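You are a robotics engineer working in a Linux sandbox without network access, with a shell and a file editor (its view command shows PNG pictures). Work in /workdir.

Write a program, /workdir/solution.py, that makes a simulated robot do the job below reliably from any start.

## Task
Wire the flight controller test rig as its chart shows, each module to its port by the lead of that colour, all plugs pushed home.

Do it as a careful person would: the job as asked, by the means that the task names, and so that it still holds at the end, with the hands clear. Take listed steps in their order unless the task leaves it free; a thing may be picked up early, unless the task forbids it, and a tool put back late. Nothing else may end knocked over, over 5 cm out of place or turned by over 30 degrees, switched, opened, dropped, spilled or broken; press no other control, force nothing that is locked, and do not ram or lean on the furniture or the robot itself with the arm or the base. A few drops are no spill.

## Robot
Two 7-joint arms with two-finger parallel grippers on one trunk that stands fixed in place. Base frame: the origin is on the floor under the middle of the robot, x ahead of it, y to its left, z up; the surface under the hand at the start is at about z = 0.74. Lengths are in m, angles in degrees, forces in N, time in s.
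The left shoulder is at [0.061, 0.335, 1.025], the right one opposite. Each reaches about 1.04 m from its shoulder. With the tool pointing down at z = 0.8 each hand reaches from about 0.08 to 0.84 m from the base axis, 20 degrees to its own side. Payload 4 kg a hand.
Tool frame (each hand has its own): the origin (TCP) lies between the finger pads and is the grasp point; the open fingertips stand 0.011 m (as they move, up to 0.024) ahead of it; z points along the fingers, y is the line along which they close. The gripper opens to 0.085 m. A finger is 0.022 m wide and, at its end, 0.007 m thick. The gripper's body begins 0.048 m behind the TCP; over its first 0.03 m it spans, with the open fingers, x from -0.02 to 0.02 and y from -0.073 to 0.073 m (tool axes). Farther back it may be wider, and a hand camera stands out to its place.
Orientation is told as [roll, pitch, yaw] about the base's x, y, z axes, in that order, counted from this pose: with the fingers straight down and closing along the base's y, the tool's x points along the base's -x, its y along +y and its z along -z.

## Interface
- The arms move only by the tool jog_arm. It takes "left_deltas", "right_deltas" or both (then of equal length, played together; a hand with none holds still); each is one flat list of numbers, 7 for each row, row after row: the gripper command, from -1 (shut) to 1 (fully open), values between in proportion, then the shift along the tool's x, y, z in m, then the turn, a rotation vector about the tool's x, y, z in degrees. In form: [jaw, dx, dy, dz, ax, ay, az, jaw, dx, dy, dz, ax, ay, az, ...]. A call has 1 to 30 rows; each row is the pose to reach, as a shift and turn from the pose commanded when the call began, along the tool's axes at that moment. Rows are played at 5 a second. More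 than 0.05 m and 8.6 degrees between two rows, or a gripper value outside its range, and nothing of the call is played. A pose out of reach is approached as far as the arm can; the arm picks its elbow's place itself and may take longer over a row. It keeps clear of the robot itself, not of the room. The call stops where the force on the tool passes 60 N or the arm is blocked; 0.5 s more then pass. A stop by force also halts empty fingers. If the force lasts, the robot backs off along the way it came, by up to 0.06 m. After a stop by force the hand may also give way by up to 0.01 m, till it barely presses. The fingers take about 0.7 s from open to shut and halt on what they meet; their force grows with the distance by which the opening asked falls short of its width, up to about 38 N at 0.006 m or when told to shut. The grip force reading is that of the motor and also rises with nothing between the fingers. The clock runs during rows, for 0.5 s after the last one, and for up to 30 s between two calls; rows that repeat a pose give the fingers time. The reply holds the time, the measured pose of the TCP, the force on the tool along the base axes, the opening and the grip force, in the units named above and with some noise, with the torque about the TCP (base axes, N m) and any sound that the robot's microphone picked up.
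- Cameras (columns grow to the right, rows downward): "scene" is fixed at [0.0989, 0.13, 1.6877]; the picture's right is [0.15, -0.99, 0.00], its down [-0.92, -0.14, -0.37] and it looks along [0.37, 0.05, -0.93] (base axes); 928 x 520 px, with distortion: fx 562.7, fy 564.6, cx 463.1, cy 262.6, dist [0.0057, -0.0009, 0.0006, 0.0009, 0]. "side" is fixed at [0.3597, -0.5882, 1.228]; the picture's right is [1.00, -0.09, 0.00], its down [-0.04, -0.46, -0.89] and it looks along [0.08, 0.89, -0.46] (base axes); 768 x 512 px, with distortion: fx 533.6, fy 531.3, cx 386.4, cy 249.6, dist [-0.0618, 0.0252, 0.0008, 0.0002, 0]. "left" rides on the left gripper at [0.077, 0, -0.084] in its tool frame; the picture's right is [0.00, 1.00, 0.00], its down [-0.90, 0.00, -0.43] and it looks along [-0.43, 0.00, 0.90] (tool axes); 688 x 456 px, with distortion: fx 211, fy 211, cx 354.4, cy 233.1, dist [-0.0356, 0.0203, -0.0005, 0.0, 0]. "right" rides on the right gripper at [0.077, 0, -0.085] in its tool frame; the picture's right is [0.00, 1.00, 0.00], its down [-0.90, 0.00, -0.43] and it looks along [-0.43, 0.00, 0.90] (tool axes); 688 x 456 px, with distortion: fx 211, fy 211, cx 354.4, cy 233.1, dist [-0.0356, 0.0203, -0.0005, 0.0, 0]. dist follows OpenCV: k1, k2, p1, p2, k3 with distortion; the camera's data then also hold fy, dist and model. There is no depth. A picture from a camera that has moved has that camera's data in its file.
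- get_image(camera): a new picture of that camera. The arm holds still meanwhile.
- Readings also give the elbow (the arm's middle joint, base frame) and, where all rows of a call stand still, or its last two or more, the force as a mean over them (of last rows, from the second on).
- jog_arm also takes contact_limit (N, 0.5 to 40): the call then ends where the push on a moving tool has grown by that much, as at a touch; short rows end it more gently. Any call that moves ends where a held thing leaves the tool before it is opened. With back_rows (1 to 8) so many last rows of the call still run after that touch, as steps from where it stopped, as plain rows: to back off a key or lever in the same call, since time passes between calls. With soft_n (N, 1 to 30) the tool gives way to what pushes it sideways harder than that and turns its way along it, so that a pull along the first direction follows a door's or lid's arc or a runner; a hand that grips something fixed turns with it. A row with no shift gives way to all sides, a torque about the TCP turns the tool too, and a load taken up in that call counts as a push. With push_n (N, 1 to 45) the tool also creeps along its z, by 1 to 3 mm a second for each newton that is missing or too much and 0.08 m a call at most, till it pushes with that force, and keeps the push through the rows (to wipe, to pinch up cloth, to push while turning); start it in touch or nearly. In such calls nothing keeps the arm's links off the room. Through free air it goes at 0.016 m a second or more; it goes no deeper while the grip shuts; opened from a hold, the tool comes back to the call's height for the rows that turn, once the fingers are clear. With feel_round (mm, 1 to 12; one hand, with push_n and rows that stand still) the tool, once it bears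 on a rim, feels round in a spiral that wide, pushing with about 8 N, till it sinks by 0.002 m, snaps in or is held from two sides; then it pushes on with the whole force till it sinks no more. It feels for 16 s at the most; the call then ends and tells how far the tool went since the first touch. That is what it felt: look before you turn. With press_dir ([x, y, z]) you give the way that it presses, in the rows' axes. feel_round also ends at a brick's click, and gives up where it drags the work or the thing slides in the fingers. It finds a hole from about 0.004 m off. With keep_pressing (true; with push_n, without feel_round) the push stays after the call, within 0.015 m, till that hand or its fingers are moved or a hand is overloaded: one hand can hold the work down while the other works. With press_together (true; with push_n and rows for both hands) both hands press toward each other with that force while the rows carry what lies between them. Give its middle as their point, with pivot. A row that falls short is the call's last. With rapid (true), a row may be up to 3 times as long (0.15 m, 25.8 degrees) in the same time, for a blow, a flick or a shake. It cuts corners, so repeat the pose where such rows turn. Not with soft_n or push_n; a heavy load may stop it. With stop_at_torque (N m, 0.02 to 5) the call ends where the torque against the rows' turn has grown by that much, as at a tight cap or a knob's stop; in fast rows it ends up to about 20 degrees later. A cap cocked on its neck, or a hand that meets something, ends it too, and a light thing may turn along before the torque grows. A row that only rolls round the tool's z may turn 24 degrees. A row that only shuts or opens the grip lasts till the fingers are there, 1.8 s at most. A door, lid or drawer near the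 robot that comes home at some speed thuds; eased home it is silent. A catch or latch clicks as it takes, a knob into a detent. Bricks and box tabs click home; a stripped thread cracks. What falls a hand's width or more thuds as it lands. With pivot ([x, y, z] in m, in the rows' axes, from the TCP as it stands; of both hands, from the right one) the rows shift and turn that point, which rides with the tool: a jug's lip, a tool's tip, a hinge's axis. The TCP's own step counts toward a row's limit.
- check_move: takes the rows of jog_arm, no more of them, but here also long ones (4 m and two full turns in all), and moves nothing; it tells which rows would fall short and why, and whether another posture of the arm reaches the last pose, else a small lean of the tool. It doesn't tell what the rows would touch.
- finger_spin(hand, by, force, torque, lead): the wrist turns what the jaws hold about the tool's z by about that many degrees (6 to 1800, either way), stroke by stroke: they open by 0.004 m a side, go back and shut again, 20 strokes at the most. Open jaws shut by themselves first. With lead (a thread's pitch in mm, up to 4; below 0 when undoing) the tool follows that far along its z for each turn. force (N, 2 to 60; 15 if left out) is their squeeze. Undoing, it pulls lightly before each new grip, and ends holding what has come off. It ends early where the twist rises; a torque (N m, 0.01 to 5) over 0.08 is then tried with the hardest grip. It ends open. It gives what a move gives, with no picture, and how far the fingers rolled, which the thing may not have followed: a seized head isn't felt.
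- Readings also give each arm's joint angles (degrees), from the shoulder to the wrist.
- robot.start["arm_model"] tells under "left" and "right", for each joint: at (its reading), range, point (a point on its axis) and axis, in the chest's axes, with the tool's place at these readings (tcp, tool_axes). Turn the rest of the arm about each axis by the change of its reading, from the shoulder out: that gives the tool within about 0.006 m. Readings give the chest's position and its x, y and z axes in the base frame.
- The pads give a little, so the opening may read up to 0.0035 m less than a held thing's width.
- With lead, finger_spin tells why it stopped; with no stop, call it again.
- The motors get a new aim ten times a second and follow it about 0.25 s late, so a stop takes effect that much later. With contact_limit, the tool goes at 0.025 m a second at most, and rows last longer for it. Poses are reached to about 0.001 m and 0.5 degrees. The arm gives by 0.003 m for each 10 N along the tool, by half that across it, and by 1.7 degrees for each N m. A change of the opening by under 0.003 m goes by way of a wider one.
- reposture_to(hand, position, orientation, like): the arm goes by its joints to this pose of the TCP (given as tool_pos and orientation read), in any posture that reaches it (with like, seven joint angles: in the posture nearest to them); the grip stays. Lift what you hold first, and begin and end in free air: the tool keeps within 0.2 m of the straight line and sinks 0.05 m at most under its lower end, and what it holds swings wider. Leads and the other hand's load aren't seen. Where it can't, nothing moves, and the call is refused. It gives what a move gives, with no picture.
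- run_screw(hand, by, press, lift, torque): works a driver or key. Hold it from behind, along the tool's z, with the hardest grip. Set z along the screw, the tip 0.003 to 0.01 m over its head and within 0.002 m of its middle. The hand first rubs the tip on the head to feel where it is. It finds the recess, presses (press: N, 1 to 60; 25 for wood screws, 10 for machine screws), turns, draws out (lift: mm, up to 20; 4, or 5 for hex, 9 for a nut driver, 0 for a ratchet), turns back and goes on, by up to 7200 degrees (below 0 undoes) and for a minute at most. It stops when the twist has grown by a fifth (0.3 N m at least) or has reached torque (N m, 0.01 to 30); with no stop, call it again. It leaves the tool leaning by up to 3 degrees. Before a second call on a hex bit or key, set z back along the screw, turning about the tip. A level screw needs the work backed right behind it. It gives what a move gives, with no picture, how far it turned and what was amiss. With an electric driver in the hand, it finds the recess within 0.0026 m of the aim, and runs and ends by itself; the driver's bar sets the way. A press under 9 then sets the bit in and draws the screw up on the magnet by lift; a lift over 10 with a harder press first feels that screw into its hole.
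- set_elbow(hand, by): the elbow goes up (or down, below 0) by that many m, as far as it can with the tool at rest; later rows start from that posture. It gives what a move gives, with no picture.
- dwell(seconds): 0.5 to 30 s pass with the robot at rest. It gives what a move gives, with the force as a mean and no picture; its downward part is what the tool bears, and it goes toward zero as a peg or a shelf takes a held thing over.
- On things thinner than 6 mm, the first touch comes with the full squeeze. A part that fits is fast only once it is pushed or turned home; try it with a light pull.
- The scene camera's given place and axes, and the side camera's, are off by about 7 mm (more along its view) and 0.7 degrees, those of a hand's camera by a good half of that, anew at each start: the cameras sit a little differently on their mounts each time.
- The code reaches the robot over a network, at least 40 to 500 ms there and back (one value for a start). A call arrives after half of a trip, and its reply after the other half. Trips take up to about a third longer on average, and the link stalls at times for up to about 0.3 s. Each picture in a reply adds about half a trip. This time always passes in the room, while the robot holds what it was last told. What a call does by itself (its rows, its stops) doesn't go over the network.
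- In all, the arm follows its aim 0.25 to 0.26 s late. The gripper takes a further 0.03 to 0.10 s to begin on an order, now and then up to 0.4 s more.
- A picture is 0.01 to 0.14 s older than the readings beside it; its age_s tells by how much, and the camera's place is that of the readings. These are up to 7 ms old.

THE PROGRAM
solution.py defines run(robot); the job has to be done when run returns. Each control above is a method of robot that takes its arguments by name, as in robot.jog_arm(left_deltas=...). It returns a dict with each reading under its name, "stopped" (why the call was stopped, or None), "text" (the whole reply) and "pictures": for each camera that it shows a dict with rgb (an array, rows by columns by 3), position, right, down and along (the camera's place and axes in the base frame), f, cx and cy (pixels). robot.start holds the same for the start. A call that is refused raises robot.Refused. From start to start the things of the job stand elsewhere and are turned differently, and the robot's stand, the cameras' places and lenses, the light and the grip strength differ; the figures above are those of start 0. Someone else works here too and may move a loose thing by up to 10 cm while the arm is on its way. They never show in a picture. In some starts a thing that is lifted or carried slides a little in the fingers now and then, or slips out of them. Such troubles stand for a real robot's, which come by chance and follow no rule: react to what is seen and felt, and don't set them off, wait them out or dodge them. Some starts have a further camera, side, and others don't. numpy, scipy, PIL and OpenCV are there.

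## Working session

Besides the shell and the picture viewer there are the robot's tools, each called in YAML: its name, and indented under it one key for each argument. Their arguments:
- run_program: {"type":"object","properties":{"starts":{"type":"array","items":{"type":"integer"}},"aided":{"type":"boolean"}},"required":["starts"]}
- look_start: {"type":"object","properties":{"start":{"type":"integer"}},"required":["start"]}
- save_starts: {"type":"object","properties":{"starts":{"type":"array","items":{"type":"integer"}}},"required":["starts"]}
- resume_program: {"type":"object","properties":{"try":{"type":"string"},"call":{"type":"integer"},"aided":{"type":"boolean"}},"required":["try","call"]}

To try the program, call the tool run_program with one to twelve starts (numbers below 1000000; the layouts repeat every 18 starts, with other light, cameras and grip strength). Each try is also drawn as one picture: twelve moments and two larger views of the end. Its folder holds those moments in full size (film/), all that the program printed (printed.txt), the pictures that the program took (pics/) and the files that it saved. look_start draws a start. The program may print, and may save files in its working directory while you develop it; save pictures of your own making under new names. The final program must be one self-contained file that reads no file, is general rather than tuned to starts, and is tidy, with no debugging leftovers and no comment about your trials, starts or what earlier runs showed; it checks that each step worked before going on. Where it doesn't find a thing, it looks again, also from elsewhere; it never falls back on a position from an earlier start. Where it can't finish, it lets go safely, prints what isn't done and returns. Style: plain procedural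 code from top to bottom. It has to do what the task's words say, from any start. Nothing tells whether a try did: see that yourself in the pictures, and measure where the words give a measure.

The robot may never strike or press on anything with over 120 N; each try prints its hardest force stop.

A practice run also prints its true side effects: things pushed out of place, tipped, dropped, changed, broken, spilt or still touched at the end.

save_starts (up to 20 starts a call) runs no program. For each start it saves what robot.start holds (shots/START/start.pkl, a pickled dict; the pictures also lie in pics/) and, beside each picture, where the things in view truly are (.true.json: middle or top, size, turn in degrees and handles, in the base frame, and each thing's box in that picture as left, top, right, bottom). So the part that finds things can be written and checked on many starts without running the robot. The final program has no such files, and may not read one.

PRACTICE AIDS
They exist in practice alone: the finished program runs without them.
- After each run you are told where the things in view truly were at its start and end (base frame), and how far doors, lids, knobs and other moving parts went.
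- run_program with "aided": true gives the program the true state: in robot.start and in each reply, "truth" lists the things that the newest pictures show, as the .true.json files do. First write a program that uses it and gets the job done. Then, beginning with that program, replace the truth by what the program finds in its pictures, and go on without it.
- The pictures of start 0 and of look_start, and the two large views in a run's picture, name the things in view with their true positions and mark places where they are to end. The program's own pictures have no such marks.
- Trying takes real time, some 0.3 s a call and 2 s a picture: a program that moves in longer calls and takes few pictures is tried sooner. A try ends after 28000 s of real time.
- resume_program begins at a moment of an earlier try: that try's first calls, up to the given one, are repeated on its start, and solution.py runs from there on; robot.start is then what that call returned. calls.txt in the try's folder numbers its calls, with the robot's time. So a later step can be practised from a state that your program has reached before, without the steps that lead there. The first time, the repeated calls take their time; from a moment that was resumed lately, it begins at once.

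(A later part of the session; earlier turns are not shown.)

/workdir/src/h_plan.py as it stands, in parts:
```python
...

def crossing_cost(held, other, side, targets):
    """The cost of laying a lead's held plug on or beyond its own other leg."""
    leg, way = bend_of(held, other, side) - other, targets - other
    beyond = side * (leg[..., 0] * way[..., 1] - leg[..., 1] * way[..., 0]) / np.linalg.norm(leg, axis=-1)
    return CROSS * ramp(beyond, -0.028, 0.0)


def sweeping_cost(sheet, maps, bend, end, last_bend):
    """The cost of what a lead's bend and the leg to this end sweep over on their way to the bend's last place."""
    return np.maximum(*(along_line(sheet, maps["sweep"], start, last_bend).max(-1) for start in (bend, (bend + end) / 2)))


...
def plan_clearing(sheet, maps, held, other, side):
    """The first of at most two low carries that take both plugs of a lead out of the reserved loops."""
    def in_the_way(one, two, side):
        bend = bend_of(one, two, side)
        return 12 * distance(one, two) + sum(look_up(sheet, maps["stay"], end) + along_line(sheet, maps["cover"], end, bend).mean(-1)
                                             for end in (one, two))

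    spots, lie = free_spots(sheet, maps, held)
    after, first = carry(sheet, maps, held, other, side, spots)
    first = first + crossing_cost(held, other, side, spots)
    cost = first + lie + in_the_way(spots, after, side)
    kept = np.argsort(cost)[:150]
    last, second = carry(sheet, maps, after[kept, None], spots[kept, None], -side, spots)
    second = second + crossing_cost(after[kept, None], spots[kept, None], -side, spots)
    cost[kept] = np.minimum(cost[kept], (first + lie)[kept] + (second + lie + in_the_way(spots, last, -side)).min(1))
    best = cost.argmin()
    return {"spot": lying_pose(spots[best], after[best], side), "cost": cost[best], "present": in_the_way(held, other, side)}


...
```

```bash
cd /workdir && cat src/f_plugs.py src/g_grip.py
```

```text
# ---------------------------------------------------------------- finding the leads

def ramp(value, low, high):
    return np.clip((value - low) / (high - low), 0, 1)


def mat_colour(job, view):
    grid = plane_grid(np.array([-0.15, 0.0, 0.0]), [0, 1, 0], [1, 0, 0], 0.3, 0.13, 0.004)
    colours = sample(view["rgb"], project(view, from_rig(job["rig"], grid))).reshape(-1, 3).astype(np.float32)
    level = colours.sum(1)
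    return np.maximum(np.median(colours[level >= 0.6 * np.percentile(level, 95)], axis=0), 1)


def colour_masks(rgb, grey):
    """How surely each pixel has each lead's hue, how surely it has none, and its brightness against the mat's."""
    r, g, b = np.moveaxis(rgb.astype(np.float32) / grey, -1, 0)
    warm, leafy, total = r - (g + b) / 2, 0.866 * (g - b), r + g + b
    hue = (np.degrees(np.arctan2(leafy, warm)) + 60) % 360 - 60
    # Orange turns yellowish where its red is overexposed; yellow that bright has more green.
    hue -= 11 * ((rgb[..., 0] > 250) & (g < 1.32) & (hue > 30))
    strength = ramp(np.hypot(warm, leafy) / (total + 0.15), 0.07, 0.2)
    return {colour: strength * ((hue >= low) & (hue < high)) for colour, (low, high) in HUES.items()}, 1 - strength, total / 3


def flatten(job, view, centre, half, step):
    """A part of a picture laid flat at the height of a lying plug's axis, with a mask for each lead, in the rig's frame."""
    grid = plane_grid(np.array([*centre, BODY[2]]), [0, 1, 0], [1, 0, 0], half[1], half[0], step)
    eye = to_rig(job["rig"], view["origin"])
    rgb = sample(view["rgb"], project(view, from_rig(job["rig"], grid)))
    masks, plain, level = colour_masks(rgb, mat_colour(job, view))
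    floor = eye + (grid - eye) * eye[2] / (eye[2] - BODY[2])
    known = (rgb.max(-1) > 0) & (grid[..., 0] < -0.003) & (floor[..., 0] > TABLE[0]) & (floor[..., 1] > TABLE[1])
    for name in job["wired"]:
        corners = CORNERS * BODY + [-BODY[0], SOCKETS[name][0], SOCKET_HEIGHT]
        known &= outside_of(corners, eye, grid[..., :2].reshape(-1, 2)).reshape(known.shape) > 0.003
    on_mat = known & (floor[..., 0] > MAT[0] + 0.003) & (floor[..., 1] > MAT[1] + 0.003) & (floor[..., 1] < MAT[2] - 0.003)
    bare = (on_mat & (plain > 0.9) & (level > 0.3)).astype(np.float32)
    weight = bare
    for _ in range(3):
        spread = (0, 0), 0.009 / step
        ground = (cv2.GaussianBlur(level * weight, *spread) + 1e-4) / (cv2.GaussianBlur(weight, *spread) + 1e-4)
        weight = bare * (level < 1.08 * ground)
    masks["white"] = ramp(level / ground, 1.12, 1.36) * plain ** 3 * on_mat
    return {"xy": grid[..., :2], "eye": eye, "step": step, "known": known, "on_mat": on_mat,
            "masks": {colour: (mask * known).astype(np.float32) for colour, mask in masks.items()}}


def other_masks(sheet, colour):
    return np.max([mask for other, mask in sheet["masks"].items() if other != colour], axis=0)


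def in_plug_frame(plug, xy):
    """Distances of points along and across a plug; plug is x, y and heading of its body's middle."""
    local = (xy - plug[:2]) @ turn_z(plug[2])[:2, :2]
    return local[..., 0], local[..., 1]


def outside_of(corners, eye, xy):
    """How far points lie outside the outline that a convex solid casts on the flattened picture."""
    flat = eye[:2] + (corners[:, :2] - eye[:2]) * ((eye[2] - BODY[2]) / (eye[2] - corners[:, 2:]))
    hull = flat[cv2.convexHull((flat * 1000).astype(np.float32), returnPoints=False)[:, 0]]
    edges = np.roll(hull, -1, axis=0) - hull
    normals = edges[:, ::-1] * [1, -1] / (np.linalg.norm(edges, axis=1, keepdims=True) + 1e-9)
    return (normals @ xy.T - (normals * hull).sum(1)[:, None]).max(0)


def plug_misfit(state, eye, xy, mask, hidden, blur):
    """Where a colour mask differs from a lying plug; state is the plug and by how much the mask is swollen."""
    corners = (CORNERS * BODY) @ turn_z(state[2]).T + [state[0], state[1], BODY[2]]
    along, across = in_plug_frame(state, xy)
    back = -BODY[0] - along
    body = outside_of(corners, eye, xy) - state[3]
    top = outside_of(corners[CORNERS[:, 2] > 0], eye, xy) - state[3]
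    tail = np.maximum(np.abs(across) - np.interp(back, [0, 0.009, 0.011], [0.0032, 0.0024, 0.0012]), np.abs(back - 0.007) - 0.011)
    wedge = np.maximum(np.abs(across) - np.interp(back, [0, 0.009, 0.02], [0.004, 0.004, 0.007]), -back)
    least = ramp(-np.minimum(top, tail), -blur, blur)
    whole = ramp(-np.minimum(body, tail), -blur, blur)
    most = ramp(-np.minimum(body, wedge), -blur, blur)
    missing = 0.7 * np.maximum(least - mask, 0) + 0.3 * np.maximum(whole - mask, 0)
    return missing * (1 - 0.6 * hidden) + np.maximum(mask - most, 0) * ramp(-body, -0.009, -0.004)


def fit_plug(sheet, colour, centre, headings):
    """The plug that best explains a colour mask near a place: x, y, heading and the share of its area that disagrees."""
    near = (np.linalg.norm(sheet["xy"] - centre, axis=-1) < 0.031) & sheet["on_mat" if colour == "white" else "known"]
    if near.sum() * sheet["step"] ** 2 < 0.001:
        return np.array([*centre, 0.0, 9.0])
    data = (sheet["eye"], sheet["xy"][near], sheet["masks"][colour][near], other_masks(sheet, colour)[near], 1.5 * sheet["step"])
    starts = sorted(([*centre, heading, 0.0] for heading in headings), key=lambda s: (plug_misfit(np.array(s), *data) ** 2).sum())
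    units = np.array([0.001, 0.001, 4.0, 0.0005])
    fits = [least_squares(lambda s, s0=start: np.r_[plug_misfit(s0 + (s - 100) * units, *data), 2 * (s[3] - 100)],
                          np.full(4, 100.0), diff_step=0.001, xtol=1e-5, ftol=1e-3, max_nfev=15) for start in starts[:2]]
    best = int(np.argmin([fit.cost for fit in fits]))
    state = starts[best] + (fits[best].x - 100) * units
    return np.array([state[0], state[1], wrap(state[2]), 2 * fits[best].cost * sheet["step"] ** 2 / (4 * BODY[0] * BODY[1])])


def find_plugs(sheet, colour, count):
    """What looks like plugs of one colour on the table, the surest first: place, heading and misfit."""
    thick = cv2.GaussianBlur(sheet["masks"][colour], (0, 0), 0.0045 / sheet["step"])
    found = []
    for _ in range(4):
        peak = np.unravel_index(thick.argmax(), thick.shape)
        if thick[peak] < 0.55 or sum(plug[3] < 0.15 for plug in found) >= count:
            break
        blob = (np.linalg.norm(sheet["xy"] - sheet["xy"][peak], axis=-1) < 0.016) & (thick > 0.8 * thick[peak])
        plug = fit_plug(sheet, colour, sheet["xy"][blob].mean(0), np.arange(-180, 180, 20))
        along, across = in_plug_frame(plug, sheet["xy"])
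        thick[blob | ((np.abs(along) < 0.021) & (np.abs(across) < 0.011))] = 0
        if all(np.linalg.norm(plug[:2] - other[:2]) > 0.011 for other in found):
            found.append(plug)
    return sorted(found, key=lambda plug: plug[3])[:count]


def look_up(sheet, field, xy):
    """The values of a map of the sheet at these places."""
    cells = np.rint((xy - sheet["xy"][0, 0]) / sheet["step"]).astype(int)
    return field[np.clip(cells[..., 0], 0, field.shape[0] - 1), np.clip(cells[..., 1], 0, field.shape[1] - 1)]


def draw(sheet, outlines):
    """A map of the sheet that marks what lies within these outlines."""
    marked = np.zeros(sheet["known"].shape, np.uint8)
    for outline in outlines:
        cells = np.rint((np.array(outline) - sheet["xy"][0, 0]) / sheet["step"]).astype(np.int32)
        cv2.fillPoly(marked, [np.ascontiguousarray(cells[:, ::-1])], 1)
    return marked > 0


def distance_to(sheet, marked):
    return np.minimum(cv2.distanceTransform((~marked).astype(np.uint8), cv2.DIST_L2, 5), 1e4) * sheet["step"]


def plug_outline(plug):
    corners = np.array([[0.014, 0.007], [0.024, 0.0], [0.014, -0.007], [-0.014, -0.007], [-0.028, 0.0], [-0.014, 0.007]])
    return plug[:2] + corners @ turn_z(plug[2])[:2, :2].T


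def cable_points(sheet, colour):
    """Places along a lead where its cable runs straight and alone, each with the cable's heading."""
    step = sheet["step"]
    smooth = cv2.GaussianBlur(sheet["masks"][colour], (0, 0), 0.0015 / step)
    along_x, along_y = np.gradient(smooth)
    xx, xy, yy = (cv2.GaussianBlur(term, (0, 0), 0.005 / step) for term in (along_x ** 2, along_x * along_y, along_y ** 2))
    heading = np.degrees(np.arctan2(-2 * xy, yy - xx)) / 2
    ridge = smooth * (np.hypot(2 * xy, xx - yy) > 0.75 * (xx + yy)) * (cv2.GaussianBlur(smooth, (0, 0), 0.008 / step) < 0.26)
    points = []
    while ridge.max() > 0.35 and len(points) < 30:
        peak = np.unravel_index(ridge.argmax(), ridge.shape)
        points.append(np.array([*sheet["xy"][peak], heading[peak], 0.0]))
        ridge[np.linalg.norm(sheet["xy"] - sheet["xy"][peak], axis=-1) < 0.014] = 0
    return points


def survey(job, viewpoint):
    """Looks at the mat from above and returns its flattened picture and the loose plugs of each lead."""
    goal = within_reach(rig_pose(job, *viewpoint))
    if not move_over(job, goal):
        travel(job, [above(pose(job), viewpoint[2])])
        take_posture(job, goal, [*POSTURES[-1], WORKING_ROLL])
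    sheet = flatten(job, take_view(job), (-0.16, -0.03), (0.16, 0.38), 0.001)
    return sheet, {colour: find_plugs(sheet, colour, len(set(names) - job["wired"])) for colour, names in CHART.items()}


def looks_home(job, view, colour, socket):
    """Whether a picture from above shows a plug of this colour in a socket, standing out no farther than it should."""
    grid = plane_grid(np.array([-0.028, SOCKETS[socket][0], SOCKET_HEIGHT + BODY[2]]), [0, 1, 0], [1, 0, 0], 0.018, 0.012, 0.0005)
    rgb = sample(view["rgb"], project(view, from_rig(job["rig"], grid))).astype(np.float32)
    back, aside = -grid[:, 0, 0], np.abs(grid[0, :, 1] - SOCKETS[socket][0])
    top = np.median(rgb[back < 0.024][:, aside < 0.004], axis=(0, 1))
    ground = np.median(rgb[back > 0.026][:, aside > 0.008], axis=(0, 1))
    masks, plain, level = colour_masks(top[None], np.maximum(ground, 1))
    if not (plain * level > 1.25 if colour == "white" else masks[colour] > 0.5):
        print("home", socket, -1)  # dev
        return False
    likeness = ramp((rgb - ground) @ (top - ground) / np.sum((top - ground) ** 2), 0.3, 0.7)
    width = likeness[:, aside < 0.011].sum(1)
    length = back.min() + np.ptp(back) * ramp(width / max(width[back < 0.024].mean(), 1), 0.55, 0.85).mean()
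    print("home", socket, round(length, 4))  # dev
    return length < 0.0305


# ---------------------------------------------------------------- choosing a grip

def fixed_things(job):
    """Points on the rig's face, the wall and the plugs that are home, in the base frame."""
    face = plane_grid(np.array([0.0, 0.0, 0.046]), [0, 1, 0], UP, RIG_HALF, 0.03, 0.006)
    wall = plane_grid(np.array([-0.15, WALL, 0.36]), [1, 0, 0], UP, 0.27, 0.36, 0.015)
    plugs = [CORNERS * BODY + [-BODY[0] - back, SOCKETS[name][0], SOCKET_HEIGHT] for name in job["wired"] for back in (0, 0.01)]
    return from_rig(job["rig"], np.vstack([face.reshape(-1, 3), wall.reshape(-1, 3), *plugs]))


def clearance(things, goal):
    """How far the hand, opened for a plug, stays from these points."""
    x, y, z = ((things - goal[0]) @ goal[1]).T
    behind = FINGER_LENGTH - z
    ahead, camera, side = (np.interp(behind, OUTLINE[:, 0], column) for column in OUTLINE.T[1:])
    return np.max([-x - ahead, x - camera, np.abs(y) - side, -behind], axis=0).min()


def reach_margin(goal):
    """How far a pose near the table lies within the ring that the left arm reaches."""
    span = np.linalg.norm((goal[0] - WRIST_LENGTH * goal[1][:, 2])[:2] - SHOULDER)
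    return min(span - 0.245, 0.72 - span)


def roll_margin(job, xy, heading):
    """About how far the wrist can still turn when the hand has this heading at places in the rig's frame."""
    x, y = np.moveaxis(xy @ turn_z(job["rig"][3])[:2, :2].T + job["rig"][:2] - SHOULDER, -1, 0)
    return 175 - np.abs(85 - 70 * np.hypot(x, y) + 1.1 * np.degrees(np.arctan2(y, x)) - job["rig"][3] - heading)


def grip_pose(job, plug, grip):
    """The hand's pose about a lying plug, with the fingertips just over the height of a lying cable."""
    axes = hand_axes(job["rig"][3] + plug[2] + grip["turn"], grip["tilt"], grip["lean"])
    tips = np.array([*plug[:2], 0.004 + FINGER_HALF * abs(np.sin(np.radians(grip["tilt"])))])
    return from_rig(job["rig"], tips + grip["along"] * turn_z(plug[2])[:, 0]) - FINGER_LENGTH * axes[:, 2], axes


def can_plug_in(grip):
    return grip["kind"] != "cable" and grip["turn"] == 0 and -0.008 < grip["along"] < -0.003 and grip["tilt"] > -7


def find_grips(job, sheet, loose, colour, target, kind):
    """The grips on a lying plug or cable that the arm reaches and that hit nothing fixed, with costs for what is in their way."""
    things, cables = fixed_things(job), other_masks(sheet, colour)
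    neighbours = draw(sheet, [plug_outline(other) for other in sum(loose.values(), [])
                              if kind == "cable" or np.linalg.norm(other[:2] - target[:2]) > 0.009])
    lengthwise, crosswise = turn_z(target[2]).T[:2, :2]
    turn = 0 if abs(target[2]) < 160 and roll_margin(job, target[:2], target[2]) > 20 else 180
    shifts = ((-0.0035, 0.0), (-0.007, 0.4), (0.004, 1.0), (-0.014, 1.5), (0.013, 1.5)) if kind == "plug" else ((0.0, 0.0),)
    slants = ((7, 0), (0, 0), (14, 0), (-6, 0), (21, 0), (-14, 0), (7, 8), (0, 8), (7, -8)) if kind == "plug" else ((0, 0),)
    grips = []
    for along, along_cost in shifts:
        patch = plane_grid(target[:2] + along * lengthwise, lengthwise, crosswise, 0.012, 0.021, 0.001)
        cable, block = look_up(sheet, cables, patch), look_up(sheet, neighbours, patch)
        clutter = (12 * ramp(block.sum(), 0, 25) + (3 if kind == "plug" else 12) * ramp(cable.sum(), 10, 90)
                   + 8 * ramp(cable[17:26].sum(), 4, 20))
        for tilt, lean in slants:
            grip = {"kind": kind, "target": target, "turn": turn, "along": along, "tilt": tilt, "lean": lean}
            goal = grip_pose(job, target, grip)
            room, reach = clearance(things, goal), reach_margin(goal)
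            if room > 0.002 and reach > 0:
                tight = 2 * ramp(-room, -0.009, -0.002) + 2 * ramp(-reach, -0.025, 0.0)
                grips.append({**grip, "cost": float(clutter + along_cost + tight + 0.03 * abs(tilt - 6) + 0.05 * abs(lean))})
    return grips


def socket_grip(socket):
    """The grip that takes a plug out of its socket."""
    return {"kind": "socket", "socket": socket, "target": np.array([-BODY[0], SOCKETS[socket][0], 0.0, 0.0]),
            "turn": 0, "along": -0.007, "tilt": 7, "lean": 0, "cost": 0.0}


def choose_grips(job, sheet, loose, colour, to_socket):
    """The best ways to take a lead: by each loose plug, by its plug that is home, else by its cable close to a plug."""
    failed = [place for other, place in job["failed"] if other == colour]

    def cheapest(grips):
        for grip in grips:
            setbacks = sum(np.linalg.norm(place - grip["target"][:2]) < 0.03 for place in failed)
            nearest = min((np.linalg.norm(plug[:2] - grip["target"][:2]) for plug in loose[colour]), default=0.0)
            grip["cost"] += 4.5 * setbacks + {"plug": 5 * (to_socket and not can_plug_in(grip)) + 2 * len(failed),
                                              "socket": 9 + 3 * job["relaid"].count(colour),
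                                              "cable": 12 + 30 * nearest + len(failed)}[grip["kind"]]
        return sorted(grips, key=lambda grip: grip["cost"])[:1]

    grips = [grip for plug in loose[colour] if plug[3] < WORST_MISFIT
             for grip in cheapest(find_grips(job, sheet, loose, colour, plug, "plug"))]
    home = [name for name in CHART[colour] if name in job["wired"]]
    if home:
        return grips + cheapest([socket_grip(home[0])])
    if all(grip["cost"] > 12 for grip in grips):
        grips += cheapest([grip for point in cable_points(sheet, colour) for grip in find_grips(job, sheet, loose, colour, point, "cable")])
    return grips
```

```bash
cd /workdir && cat src/i_handle.py src/x_run.py src/z_dev.py
```

```text
# ---------------------------------------------------------------- handling a lead

def held_pose(job, ahead, left, height, heading=0.0):
    """The hand's pose that puts the held plug's middle level at a place in the rig's frame."""
    axes = hand_axes(job["rig"][3] + heading, job["held"]["tilt"])
    return from_rig(job["rig"], [ahead, left, height]) - axes @ job["held"]["offset"], axes


def best_grip(job, sheet, loose, move, plug):
    """The cheapest grip on a plug with which the arm also reaches the move's end."""
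    def cost(grip):
        end = (-0.02, SOCKETS[move["socket"]][0], 0.06, 0.0) if move["socket"] else (*move["spot"][:2], 0.03, move["spot"][2])
        unfit = move["socket"] is not None and not can_plug_in(grip)
        return grip["cost"] + 5 * ramp(-reach_margin(rig_pose(job, *end, grip["tilt"])), -0.025, 0.01) + 5 * unfit
    return min(find_grips(job, sheet, loose, move["colour"], plug, "plug"), key=cost, default=None)


def hover(job, goal):
    return move_over(job, goal) and travel(job, [raised(goal, 0.055)], rest=2)


def aim_at_plug(job, loose, move):
    """Looks at a lying plug from close by, following it if it has moved. Returns the grip for it, or None."""
    grip = move["grip"]
    for _ in range(3):
        plug = grip["target"]
        if not hover(job, grip_pose(job, plug, grip)):
            return None
        sheet = flatten(job, take_view(job), plug[:2], (0.06, 0.06), 0.0007)
        seen = fit_plug(sheet, move["colour"], plug[:2], [plug[2], plug[2] + 180])
        grip = best_grip(job, sheet, loose, move, seen)
        print("hover", seen, grip)  # dev
        if seen[3] > WORST_MISFIT or grip is None:
            return None
        if np.linalg.norm(seen[:2] - plug[:2]) < 0.008 and abs(wrap(seen[2] - plug[2])) < 15:
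            return grip
    return None


def within(value, *ranges):
    return any(low <= value < high for low, high in ranges)


def note_held(job, grip, height):
    """Notes where in the closed fingers the target of a grip lies."""
    place, axes = pose(job)
    offset = axes.T @ (from_rig(job["rig"], [*grip["target"][:2], height]) - place) * [1, 0, 1]
    job["held"] = {**grip, "width": job["reading"]["left_grip_width"], "offset": offset}


def take_hold(job, loose, move):
    """Closes the fingers on a lying plug, a plug in its socket or a cable. Returns whether they hold just that."""
    kind = move["grip"]["kind"]
    grip = aim_at_plug(job, loose, move) if kind == "plug" else move["grip"]
    if grip is None:
        return False
    height = SOCKET_HEIGHT if kind == "socket" else BODY[2]
    goal = raised(grip_pose(job, grip["target"], grip), height - BODY[2])
    first = raised(goal, 0.004 if kind == "plug" else 0.0)
    if not ((kind == "plug" or hover(job, goal)) and travel(job, [raised(goal, 0.055), raised(goal, 0.035)], step=0.02, rest=0)
            and travel(job, [first], step=0.005, contact_limit=10)):
        print("blocked", pose(job)[0] - goal[0])  # dev
        return False
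    settle(job, raised(first, -0.0035 if kind == "cable" else 0.0), tolerance=0.001, tries=1)
    if kind == "plug":
        # A light grip strokes the plug level onto the mat, in case its cable holds its tail up.
        set_opening(job, LIGHT_GRIP)
        travel(job, [raised(goal, -0.001)], step=0.002, rest=2)
        settle(job, goal, tolerance=0.0015, tries=1)
        print("T wiped", ((pose(job)[0] - goal[0]) * 1000).round(1), job["reading"]["left_ft_force"], job["reading"]["left_grip_width"], job["reading"]["left_grasp_force"])  # dev
    width = set_opening(job, 0.0)
    print("width", round(width, 4))  # dev
    if kind == "socket" and width < ON_SIDES[1]:
        job["wired"].remove(grip["socket"])
    if not (within(width, (0.001, 0.006)) if kind == "cable" else within(width, ON_FACES, ON_SIDES, ON_CORNERS)):
        set_opening(job, GRIP_OPENING)
        return False
    note_held(job, grip, height)
    if kind == "socket":
        travel(job, [held_pose(job, -0.045, grip["target"][1], height)], step=0.005)
        job["heard"].clear()
    return still_held(job)


def still_held(job):
    return job["reading"]["left_grip_width"] > max(0.6 * job["held"]["width"], 0.001)


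def fits(job, socket):
    """Whether the held plug is rolled so that it can enter a socket: a USB plug flat, a round one on any face."""
    return within(job["held"]["width"], *([ON_SIDES] if SOCKETS[socket][1] == "usb" else [ON_FACES, ON_SIDES]))


def free_heading(job, heading, places):
    """The hand's heading nearest to the one that points the held plug so, with room for the hand at all these places."""
    things, wanted = fixed_things(job), wrap(heading + job["held"]["turn"])
    for turn in np.clip(wanted, -110, 110) * np.linspace(1, 0, 9):
        goals = [within_reach(held_pose(job, *place, turn)) for place in places]
        if (all(clearance(things, goal) > 0.012 for goal in goals) and reach_margin(goals[-1]) > 0.005
                and roll_margin(job, np.array(places)[:, :2], turn).min() > 25):
            break
    return turn


def lift_point(job, sheet, colour):
    """The place over which the held lead is lifted: near its middle, away from the wall, the rig and the shoulder."""
    place = np.clip(middle_of(sheet, colour, job["held"]["target"]) + [0.03, 0.0], [-0.16, -0.34], [-0.06, 0.195])
    outward = place - to_rig(job["rig"], [*SHOULDER, 0.0])[:2]
    return place + outward * max(0.0, 0.37 / np.linalg.norm(outward) - 1)


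def lay_out(job, start, landing, end, skew):
    """Lifts the held lead till it hangs clear, which draws it out from among the others, and lays it out afresh.

    Its other plug is let down on the landing place, and the cable is laid from there towards end, with the held
    plug turned from that way by skew."""
    length = max(np.linalg.norm(end - landing), LAYING_PATH[-1][0])
    lifting = [(*start, height) for height in (CARRY_HEIGHT, 0.25, LAYING_PATH[0][1])]
    laying = [(*(landing + (end - landing) * away / length), height) for away, height in LAYING_PATH]
    crossing = np.linspace(lifting[-1], laying[0], 2 + int(np.linalg.norm(start - laying[0][:2]) / 0.13))
    way = heading_of(end - landing)
    heading = free_heading(job, way - np.sign(way) * skew, lifting + laying)
    print("laying", round(way), round(heading))  # dev
    lifting, crossing, laying = ([within_reach(held_pose(job, *place, heading)) for place in places]
                                 for places in (lifting, crossing, laying))
    # The hanging lead swings once in six rows, so crossing over in stages of twelve leaves it calm.
    crossing_step = np.linalg.norm(crossing[1][0] - crossing[0][0]) / 11.5 + 1e-6
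    stages = [([raised(pose(job), 0.05), within_reach((lifting[0][0], pose(job)[1])), lifting[0]], 0.025), (lifting[1:], 0.02),
              *(([goal], crossing_step) for goal in crossing[1:]), (laying[1:], 0.015)]
    for goals, step in stages:
        if not (travel(job, goals, step) and still_held(job)):
            print("short", job["reading"]["stopped"], job["reading"]["left_joint angles"])  # dev
            return False
        ease_arm(job)
    return True


def lay_down(job, spot):
    """Lays the held plug on the mat, coming in low from its cable's side so that the bend falls flat behind it."""
    place = (*spot[:2], BODY[2] + 0.0005)
    goal = within_reach(held_pose(job, *place, free_heading(job, spot[2], [place])))
    for back in (0.045, 0.025, 0.0):
        behind = within_reach(raised((goal[0] - back * turn_z(spot[2])[:, 0], goal[1]), 0.04))
        if clearance(fixed_things(job), behind) > 0.008 and reach_margin(behind) > 0.01:
            break
    if not (move_over(job, behind) and travel(job, [behind, raised(goal, 0.025)], step=0.02)):
        print("fell short", job["reading"]["stopped"], job["reading"]["left_joint angles"])  # dev
        goal = raised(pose(job), goal[0][2] - pose(job)[0][2])
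    if still_held(job):
        travel(job, [goal], step=0.005, contact_limit=6)


def roll_over(job, socket):
    """Has the right hand take the held plug by its nose and roll it flat between the left fingers. Returns whether it fits now."""
    place = (-0.12, np.clip(SOCKETS[socket][0], -0.145, 0.05), HANDOVER_HEIGHT)
    grip = {**socket_grip(socket), "kind": "plug", "target": np.array([*place[:2], -90.0, 0.0])}
    offered = held_pose(job, *place, -90)
    axes = hand_axes(job["rig"][3] + 180, lean=-90)
    nose = from_rig(job["rig"], place) - (FINGER_LENGTH + job["held"]["along"] + FINGER_HALF + 0.002) * axes[:, 2]

    def at_nose(roll, back=0.0):
        return nose - back * axes[:, 2], axes @ turn_z(roll)

    if not (move_over(job, offered) and still_held(job) and take_joints(job, RIGHT_READY, "right")):
        return False
    settle(job, offered)
    set_opening(job, WIDE_OPENING, "right")
    roll = 45 if within(job["held"]["width"], ON_CORNERS) else 0
    if (move_right(job, at_nose(roll, 0.1)) and move_right(job, at_nose(roll, 0.025))
            and move_right(job, at_nose(roll), 0.004, contact_limit=6) and set_opening(job, 0.0, "right") > 0.003):
        print("nose", job["reading"]["right_grip_width"], job["reading"]["right_ft_force"])  # dev
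        for roll in (90, 0):
            set_opening(job, WIDE_OPENING)
            settle(job, raised(grip_pose(job, grip["target"], grip), HANDOVER_HEIGHT - BODY[2]))
            move_right(job, at_nose(roll))
            take_picture(job)  # dev
            set_opening(job, 0.0)
            note_held(job, grip, pose(job, "right")[0][2] - job["rig"][2] - NOSE_SAG)
            print("rolled", roll, job["held"]["width"], job["reading"]["left_ft_force"])  # dev
            if fits(job, socket) or not still_held(job):
                break
    set_opening(job, WIDE_OPENING, "right")
    move_right(job, at_nose(roll, 0.08))
    move_right(job, arm_at(job, RIGHT_READY, "right")[:2])
    take_joints(job, RIGHT_PARKED, "right")
    return still_held(job) and fits(job, socket)


def plug_in(job, socket):
    """Pushes the held plug into a socket, feeling for it if need be. Returns whether it snapped home."""
    left, kind = SOCKETS[socket]
    over = held_pose(job, -0.06, left, SOCKET_HEIGHT + 0.01)
    before = held_pose(job, -BODY[0] - TIP[kind] - 0.005, left, SOCKET_HEIGHT)
    if not (move_over(job, over) and travel(job, [over], step=0.025, rest=2) and still_held(job)):
        print("carry", job["reading"]["stopped"], job["reading"]["left_joint angles"])  # dev
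        return False
    for feel in (False, True):
        travel(job, [before], step=0.01)
        settle(job, before)
        if not still_held(job):
            break
        count = len(job["heard"])
        if feel:
            inward = pose(job)[1].T @ turn_z(job["rig"][3])[:, 0]
            jog(job, [np.zeros(6)] * 3, push_n=18, feel_round=5, press_dir=inward.tolist())
        else:
            travel(job, [held_pose(job, -BODY[0] + 0.013, left, SOCKET_HEIGHT)], step=0.0025, rest=2, contact_limit=18)
        print("push", socket, job["held"]["width"], round(-to_rig(job["rig"], pose(job)[0] + pose(job)[1] @ job["held"]["offset"])[0] - BODY[0], 4), job["heard"][count:])  # dev
        if any("snap" in line for line in job["heard"][count:]):
            return True
    travel(job, [before], step=0.01); take_picture(job)  # dev
    travel(job, [before, over], step=0.01)
    return False


def let_go(job):
    set_opening(job, GRIP_OPENING)
    job["held"] = None


def leave_on_mat(job):
    """Lets go, draws the fingers back a little and spreads them, so that nothing stays caught between them."""
    let_go(job)
    place, axes = pose(job)
    travel(job, [(place - 0.025 * axes[:, 2], axes)], step=0.01, rest=0)
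    set_opening(job, WIDE_OPENING)
    job["opening"]["left"] = GRIP_OPENING


def make_move(job, sheet, loose, move):
    """Takes a lead and puts the held plug into its socket, after a lift-out if that is planned, or else down on the mat."""
    colour, socket, spot = move["colour"], move["socket"], move["spot"]
    tries = job["moved"].count(colour)
    if not take_hold(job, loose, move):
        job["failed"].append((colour, move["grip"]["target"][:2]))
        return let_go(job)
    if job["held"]["kind"] != "plug":
        job["failed"] = [failure for failure in job["failed"] if failure[0] != colour]
    ready = socket is not None and can_plug_in(job["held"])
    if ready and move["landing"] is not None:
        skew = (15, 50, -10)[tries % 3] if job["held"]["kind"] == "socket" else 15
        ready = lay_out(job, lift_point(job, sheet, colour), move["landing"], np.array([-0.06, SOCKETS[socket][0]]), skew)
        spot = move["late_spot"]
        job["relaid"] += [colour] * (job["held"]["kind"] == "socket")
        job["pinned"].discard(colour)
    if ready and (fits(job, socket) or roll_over(job, socket)) and plug_in(job, socket):
        job["wired"].add(socket)
        return let_go(job)
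    if still_held(job):
        lay_down(job, spot)
    if socket is not None and job["held"]["kind"] == "plug":
        job["failed"].append((colour, spot[:2]))
    leave_on_mat(job)


def check_sockets(job):
    """Looks along the rig, and puts in afresh each plug that does not look home; an empty socket counts as open again.

    Returns whether all was left as it is."""
    doubtful = []
    for first in range(0, len(SOCKETS), 3):
        names = list(SOCKETS)[first:first + 3]
        if job["wired"] & set(names):
            move_over(job, rig_pose(job, 0.0, SOCKETS[names[1]][0], 0.14))
            view = take_view(job)
            doubtful += [(colour, name) for colour in CHART for name in CHART[colour]
                         if name in job["wired"] & set(names) and not looks_home(job, view, colour, name)]
    job["heard"].clear()
    count = len(job["reseated"])
    for colour, name in doubtful:
        if job["reseated"].count(name) == 2:
            print(f"The {colour} plug in {name} does not look home, though it was put in afresh twice.")
            continue
        print("reseat", name)  # dev
        job["reseated"].append(name)
        make_move(job, None, None, {"colour": colour, "grip": socket_grip(name), "socket": name, "landing": None,
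                                    "spot": np.array([-0.11, SOCKETS[name][0], 0.0])})
    return len(job["reseated"]) == count


# ---------------------------------------------------------------- the job

def open_leads(job):
    """The leads that are still to be plugged in and worth another move, in their order."""
    return [colour for colour in job["order"] if not set(CHART[colour]) <= job["wired"]
            and colour not in job["lost"] and job["moved"].count(colour) < MOST_MOVES]


def wire_rig(job):
    """Plugs the leads in one after the other, looking afresh before every move.

    A lead that cannot be taken after looks from all viewpoints is passed over till something else has been moved."""
    misses = checks = 0
    while True:
        if len(job["moved"]) > 40: return  # dev
        if (job["wired"] == set(SOCKETS) or any("pop" in line for line in job["heard"])) and checks < MOST_CHECKS:
            checks += 1
            if not check_sockets(job):
                continue
        if not open_leads(job):
            return
        sheet, loose = survey(job, VIEWPOINTS[misses])
        print("state", set(job["wired"]), list(job["failed"]), loose)  # dev
        track_tangles(job, sheet)
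        print("T tangles", job["hooked"], dict.fromkeys(job["pinned"], 1), job["order"][-1])  # dev
        move = choose_move(job, sheet, loose, open_leads(job))
        print("move", move)  # dev
        if move:
            job["moved"].append(move["colour"])
            job["lost"].clear()
            make_move(job, sheet, loose, move)
        elif misses == len(VIEWPOINTS) - 1:
            job["lost"].append(open_leads(job)[0])
        misses = 0 if move else (misses + 1) % len(VIEWPOINTS)


def withdraw(job):
    """Puts down what the hand still holds and takes it clear of the leads."""
    if job["held"]:
        lay_down(job, np.array([-0.12, to_rig(job["rig"], pose(job)[0])[1].clip(-0.24, 0.24), 0.0]))
        let_go(job)
    move_over(job, rig_pose(job, *VIEWPOINTS[0]))


def run(robot):
    job = {"robot": robot, "reading": robot.start, "opening": {"left": FULL_OPENING, "right": FULL_OPENING},
           "heard": [], "mount": np.zeros(6), "rig": None, "held": None, "wired": set(), "order": list(ORDER),
           "moved": [], "failed": [], "lost": [], "relaid": [], "reseated": [], "hooked": list(permutations(CHART, 2)),
           "pinned": set()}
    if not make_room(job):
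        print("Nothing is wired: the arms could not be brought into place.")
        return
    if not any(measure_rig(job) for _ in range(3)):
        print("Nothing is wired: the rig was not found.")
        return
    let_go(job)
    try:
        wire_rig(job)
    except robot.Refused as refusal:
        print("A move was refused:", refusal)
    withdraw(job)
    print("state", set(job["wired"]), list(job["failed"]), survey(job, VIEWPOINTS[0])[1])  # dev
    print("END", len(job["wired"]), len(job["moved"]))  # dev
    for colour, names in CHART.items():
        if not set(names) <= job["wired"]:
            print(f"Not done: the {colour} lead from {names[0]} to port {names[1]}.")


import pickle as _pickle, time as _time, traceback as _tb
_LOG = []
_MODEL = {'left': {'at': [12.87, 9.65, 28.94, 92.46, -4.74, 79.1, -163.39], 'range': [[-175.0, 175.0], [-126.0, 126.0], [-175.0, 175.0], [2.0, 145.0], [-175.0, 175.0], [-117.0, 117.0], [-175.0, 175.0]], 'point': [[0.06, 0.33, -0.1284], [0.0612, 0.3352, 0.0], [0.097, 0.3336, 0.2074], [0.1331, 0.3196, 0.4143], [0.3309, 0.3721, 0.3744], [0.4307, 0.4017, 0.3544], [0.4307, 0.4015, 0.1869]], 'axis': [[0.0, 0.0, -1.0], [0.2227, 0.9749, 0.0], [0.1634, -0.0373, 0.9858], [-0.2702, 0.9594, 0.0811], [0.9409, 0.281, -0.189], [-0.2861, 0.9582, 0.0], [0.0001, 0.0, -1.0]], 'slides': [False, False, False, False, False, False, False], 'tcp': [0.4308, 0.4015, 0.0449], 'tool_axes': [[-1.0, -0.0003, -0.0001], [-0.0003, 1.0, 0.0], [0.0001, 0.0, -1.0]]}, 'right': {'at': [46.8, 19.18, 1.81, 73.02, -0.58, 87.75, 134.99], 'range': [[-175.0, 175.0], [-126.0, 126.0], [-175.0, 175.0], [2.0, 145.0], [-175.0, 175.0], [-117.0, 117.0], [-175.0, 175.0]], 'point': [[0.06, -0.33, -0.1284], [0.0639, -0.3337, 0.0], [0.1159, -0.2877, 0.1987], [0.1587, -0.2328,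 0.3973], [0.3013, -0.0808, 0.3893], [0.3759, -0.0057, 0.3852], [0.3759, -0.0055, 0.2178]], 'axis': [[0.0, 0.0, 1.0], [-0.729, 0.6845, 0.0], [-0.2249, -0.2395, -0.9445], [-0.7082, 0.7059, -0.0104], [-0.7057, -0.7075, 0.0383], [-0.708, 0.7062, -0.0003], [-0.0009, -0.0005, 1.0]], 'slides': [False, False, False, False, False, False, False], 'tcp': [0.376, -0.0054, 0.0757], 'tool_axes': [[-1.0, -0.0012, -0.0009], [-0.0012, 1.0, 0.0005], [0.0009, 0.0005, -1.0]]}}
class _Proxy:
    def __init__(self, robot):
        self._r = robot; self.start = robot.start; self.Refused = robot.Refused; self.n = 0
        if 'arm_model' not in self.start: self.start = dict(self.start, arm_model=_MODEL)
    def __getattr__(self, name):
        f = getattr(self._r, name)
        def call(**kw):
            self.n += 1
            try:
                r = f(**kw)
            except Exception as e:
                _LOG.append((self.n, name, kw, {'refused': str(e)})); print('REFUSED', name, str(e)[:300]); raise
            e = dict(r)
            if e.get('pictures'):
                e['pictures'] = {c: {k: (cv2.imencode('.png', v, [cv2.IMWRITE_PNG_COMPRESSION, 1])[1] if k == 'rgb' else v) for k, v in p.items()} for c, p in e['pictures'].items()}
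            _LOG.append((self.n, name, kw, e))
            if r.get('truth'): self.truth = r['truth']
            return r
        return call
_run = run
_print = print
def print(*a, **k):
    _LOG.append((_P[0].n, 'print', a, None)); 
    if a and isinstance(a[0], str) and a[0] == 'END': _print('[%d]' % _P[0].n, *a, **k)
_P = [None]
def run(robot):
    _P[0] = _Proxy(robot); t = _time.time()
    np.set_printoptions(precision=4, suppress=True, linewidth=200)
    try:
        _run(_P[0])
    except Exception:
        _print(_tb.format_exc())
    finally:
        _pickle.dump(_LOG, open('log.pkl', 'wb')); _print('real time', round(_time.time() - t))
```

```bash
cd /workdir && python3 - <<'E'
import re
s=open('src/h_plan.py').read()
a=s.index('def crossing_cost'); b=s.index('def sweeping_cost')
s=s[:a]+s[b:]
s=s.replace("    first = first + crossing_cost(held, other, side, spots)\n","")
s=s.replace("    second = second + crossing_cost(after[kept, None], spots[kept, None], -side, spots)\n","")
open('src/h_plan.py','w').write(s)
E
grep -n "CROSS\|crossing_cost" -r src; cat dv.py | head -40; cat t51.py; ls old old/v022; diff -r old/v022 src
```

```text
import pickle,glob,time,sys,os
def _load():
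    files=sorted(f for f in glob.glob('/workdir/src/[a-w]_*.py'))
    return ''.join(open(f).read() for f in files)
exec(_load())
np.set_printoptions(precision=4,suppress=True,linewidth=200)
def load(run):
    L=pickle.load(open(f'/workdir/runs/{run}/log.pkl','rb'))
    pics=[];rig=mount=None;last=None
    for n,name,kw,e in L:
        if name=='print':
            if kw and isinstance(kw[0],str) and kw[0]=='rig': rig,mount=kw[1],kw[3]
        elif e.get('pictures'):
            for c,p in e['pictures'].items():
                p=dict(p); p['rgb']=cv2.imdecode(p['rgb'],1); p['n']=n; p['truth']=e.get('truth'); p['last']=last; p['cam']=c; pics.append(p)
        elif 'left_tool_pos' in e: last=e
    return L,pics,rig,mount
def ortho(view,rig,step=0.001,z=0.0065):
    g=plane_grid(from_rig(rig,[-0.15,0,z]),-turn_z(rig[3])[:,1],-turn_z(rig[3])[:,0],0.38,0.2,step)
    return sample(view['rgb'],project(view,g))
def save(name,im): cv2.imwrite('/workdir/tmp/'+name,np.ascontiguousarray(im[...,::-1]) if im.ndim==3 else im)
def tile(ims,n):
    ims=list(ims)+[np.zeros_like(ims[0])]*(-len(ims)%n)
    return np.vstack([np.hstack(ims[i:i+n]) for i in range(0,len(ims),n)])
SET=['008_start0','007_start1','008_start2','007_start3']+[f'008_start{i}' for i in range(4,10)]
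from dv import *
run=sys.argv[1]; L,pics,rig,mount=load(run); col=sys.argv[2]
st={n:kw for n,name,kw,e in L if name=='print' and isinstance(kw[0],str) and kw[0]=='state'}
ims=[]
for n in map(int,sys.argv[3:]):
    p=[p for p in pics if p['n']==n][0]; job={'rig':rig,'mount':mount,'wired':set(st[n][1])}
    v=make_view(p,mount); sheet=flatten(job,v,(-0.16,-0.03),(0.16,0.38),0.001)
    print(n,'mat',mat_colour(job,v),{c:[q.round(3) for q in st[n][3][c]] for c in col.split(',')})
    g=np.dstack([sheet['xy'],np.full(sheet['known'].shape,0.0065)]); rgb=sample(v['rgb'],project(v,from_rig(rig,g)))
    m=np.zeros(rgb.shape,np.float32)
    for c,k in dict(red=(255,0,0),orange=(255,128,0),yellow=(255,255,0),green=(0,200,0),blue=(40,80,255),white=(255,255,255)).items(): m+=sheet['masks'][c][...,None]*k
    both=np.hstack([rgb[::-1,::-1][:,380:],m.clip(0,255).astype(np.uint8)[::-1,::-1][:,380:]])
    ims.append(np.ascontiguousarray(both))
save('m.png',tile(ims,2))
old:
g_handle.py
v012
v013
v014
v017
v018
v019
v021
v022
x_back.py
x_hang.py
x_run_naive.py

old/v022:
a_head.py
b_camera.py
c_rig.py
d_motion.py
e_survey.py
f_plugs.py
g_grip.py
h_plan.py
i_handle.py
x_collect.py
x_run.py
x_test.py
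z_dev.py
diff -r old/v022/a_head.py src/a_head.py
31c31
< HUES = {"red": (-25, 13), "orange": (13, 37), "yellow": (37, 80), "green": (100, 165), "blue": (195, 250)}
---
> HUES = {"red": (-25, 13), "orange": (13, 39), "yellow": (39, 80), "green": (100, 165), "blue": (195, 250)}
diff -r old/v022/f_plugs.py src/f_plugs.py
20a21,22
>     # Orange turns yellowish where its red is overexposed; yellow that bright has more green.
>     hue -= 11 * ((rgb[..., 0] > 250) & (g < 1.32) & (hue > 30))
diff -r old/v022/g_grip.py src/g_grip.py
84c84,85
<                                               "socket": 9, "cable": 12 + 30 * nearest + len(failed)}[grip["kind"]]
---
>                                               "socket": 9 + 3 * job["relaid"].count(colour),
>                                               "cable": 12 + 30 * nearest + len(failed)}[grip["kind"]]
diff -r old/v022/h_plan.py src/h_plan.py
196c196
<              "cost": landed.min() + (12 if SOCKETS[socket][1] == "usb" else 7)}]
---
>              "cost": landed.min() + (10 if SOCKETS[socket][1] == "usb" else 7)}]
diff -r old/v022/i_handle.py src/i_handle.py
245a246
>         job["relaid"] += [colour] * (job["held"]["kind"] == "socket")
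diff -r old/v022/x_run.py src/x_run.py
50c50,51
<            "moved": [], "failed": [], "lost": [], "reseated": [], "hooked": list(permutations(CHART, 2)), "pinned": set()}
---
>            "moved": [], "failed": [], "lost": [], "relaid": [], "reseated": [], "hooked": list(permutations(CHART, 2)),
>            "pinned": set()}
```

```bash
cd /workdir && python3 t51.py 022_start110 orange,yellow,blue 167 216 284 333 358 455
```

```text
167 mat [170. 170. 167.] {'orange': [array([  -0.18 ,   -0.199, -123.366,    0.243])], 'yellow': [array([  -0.181,   -0.208, -112.541,    0.094]), array([-0.201, -0.298, 37.457,  0.168])], 'blue': [array([ -0.115,  -0.331, -38.93 ,   0.065]), array([  -0.147,   -0.289, -146.752,    0.406])]}
216 mat [164. 164. 161.] {'orange': [array([  -0.177,   -0.194, -117.65 ,    0.232])], 'yellow': [array([  -0.18 ,   -0.201, -115.649,    0.119]), array([ -0.193,  -0.291, 125.41 ,   0.326])], 'blue': [array([ -0.114,  -0.331, -38.804,   0.063]), array([  -0.145,   -0.29 , -144.532,    0.415])]}
284 mat [178. 178. 176.] {'orange': [array([ -0.113,  -0.226, -84.506,   0.153])], 'yellow': [array([ -0.235,  -0.228, -24.99 ,   0.025]), array([ -0.237,  -0.32 , -36.774,   0.032])], 'blue': [array([-0.075, -0.281,  6.079,  0.041]), array([ -0.11 ,  -0.326, -40.295,   0.058])]}
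333 mat [164. 165. 162.] {'orange': [array([ -0.143,  -0.191, -96.57 ,   0.17 ])], 'yellow': [array([ -0.235,  -0.228, -25.116,   0.027]), array([ -0.237,  -0.32 , -36.575,   0.031])], 'blue': [array([-0.075, -0.281,  5.977,  0.04 ]), array([ -0.11 ,  -0.326, -40.479,   0.051])]}
358 mat [166. 167. 164.] {'orange': [array([ -0.113,  -0.237, -85.519,   0.169])], 'yellow': [array([ -0.236,  -0.228, -25.429,   0.03 ]), array([ -0.237,  -0.32 , -36.636,   0.032])], 'blue': [array([-0.075, -0.281,  5.439,  0.039]), array([ -0.11 ,  -0.326, -40.641,   0.053])]}
455 mat [182. 182. 180.] {'orange': [array([  -0.151,   -0.215, -100.056,    0.121])], 'yellow': [array([ -0.235,  -0.228, -25.344,   0.031]), array([ -0.237,  -0.319, -36.589,   0.033])], 'blue': [array([-0.076, -0.281,  7.03 ,  0.041]), array([ -0.11 ,  -0.326, -40.556,   0.057])]}
```

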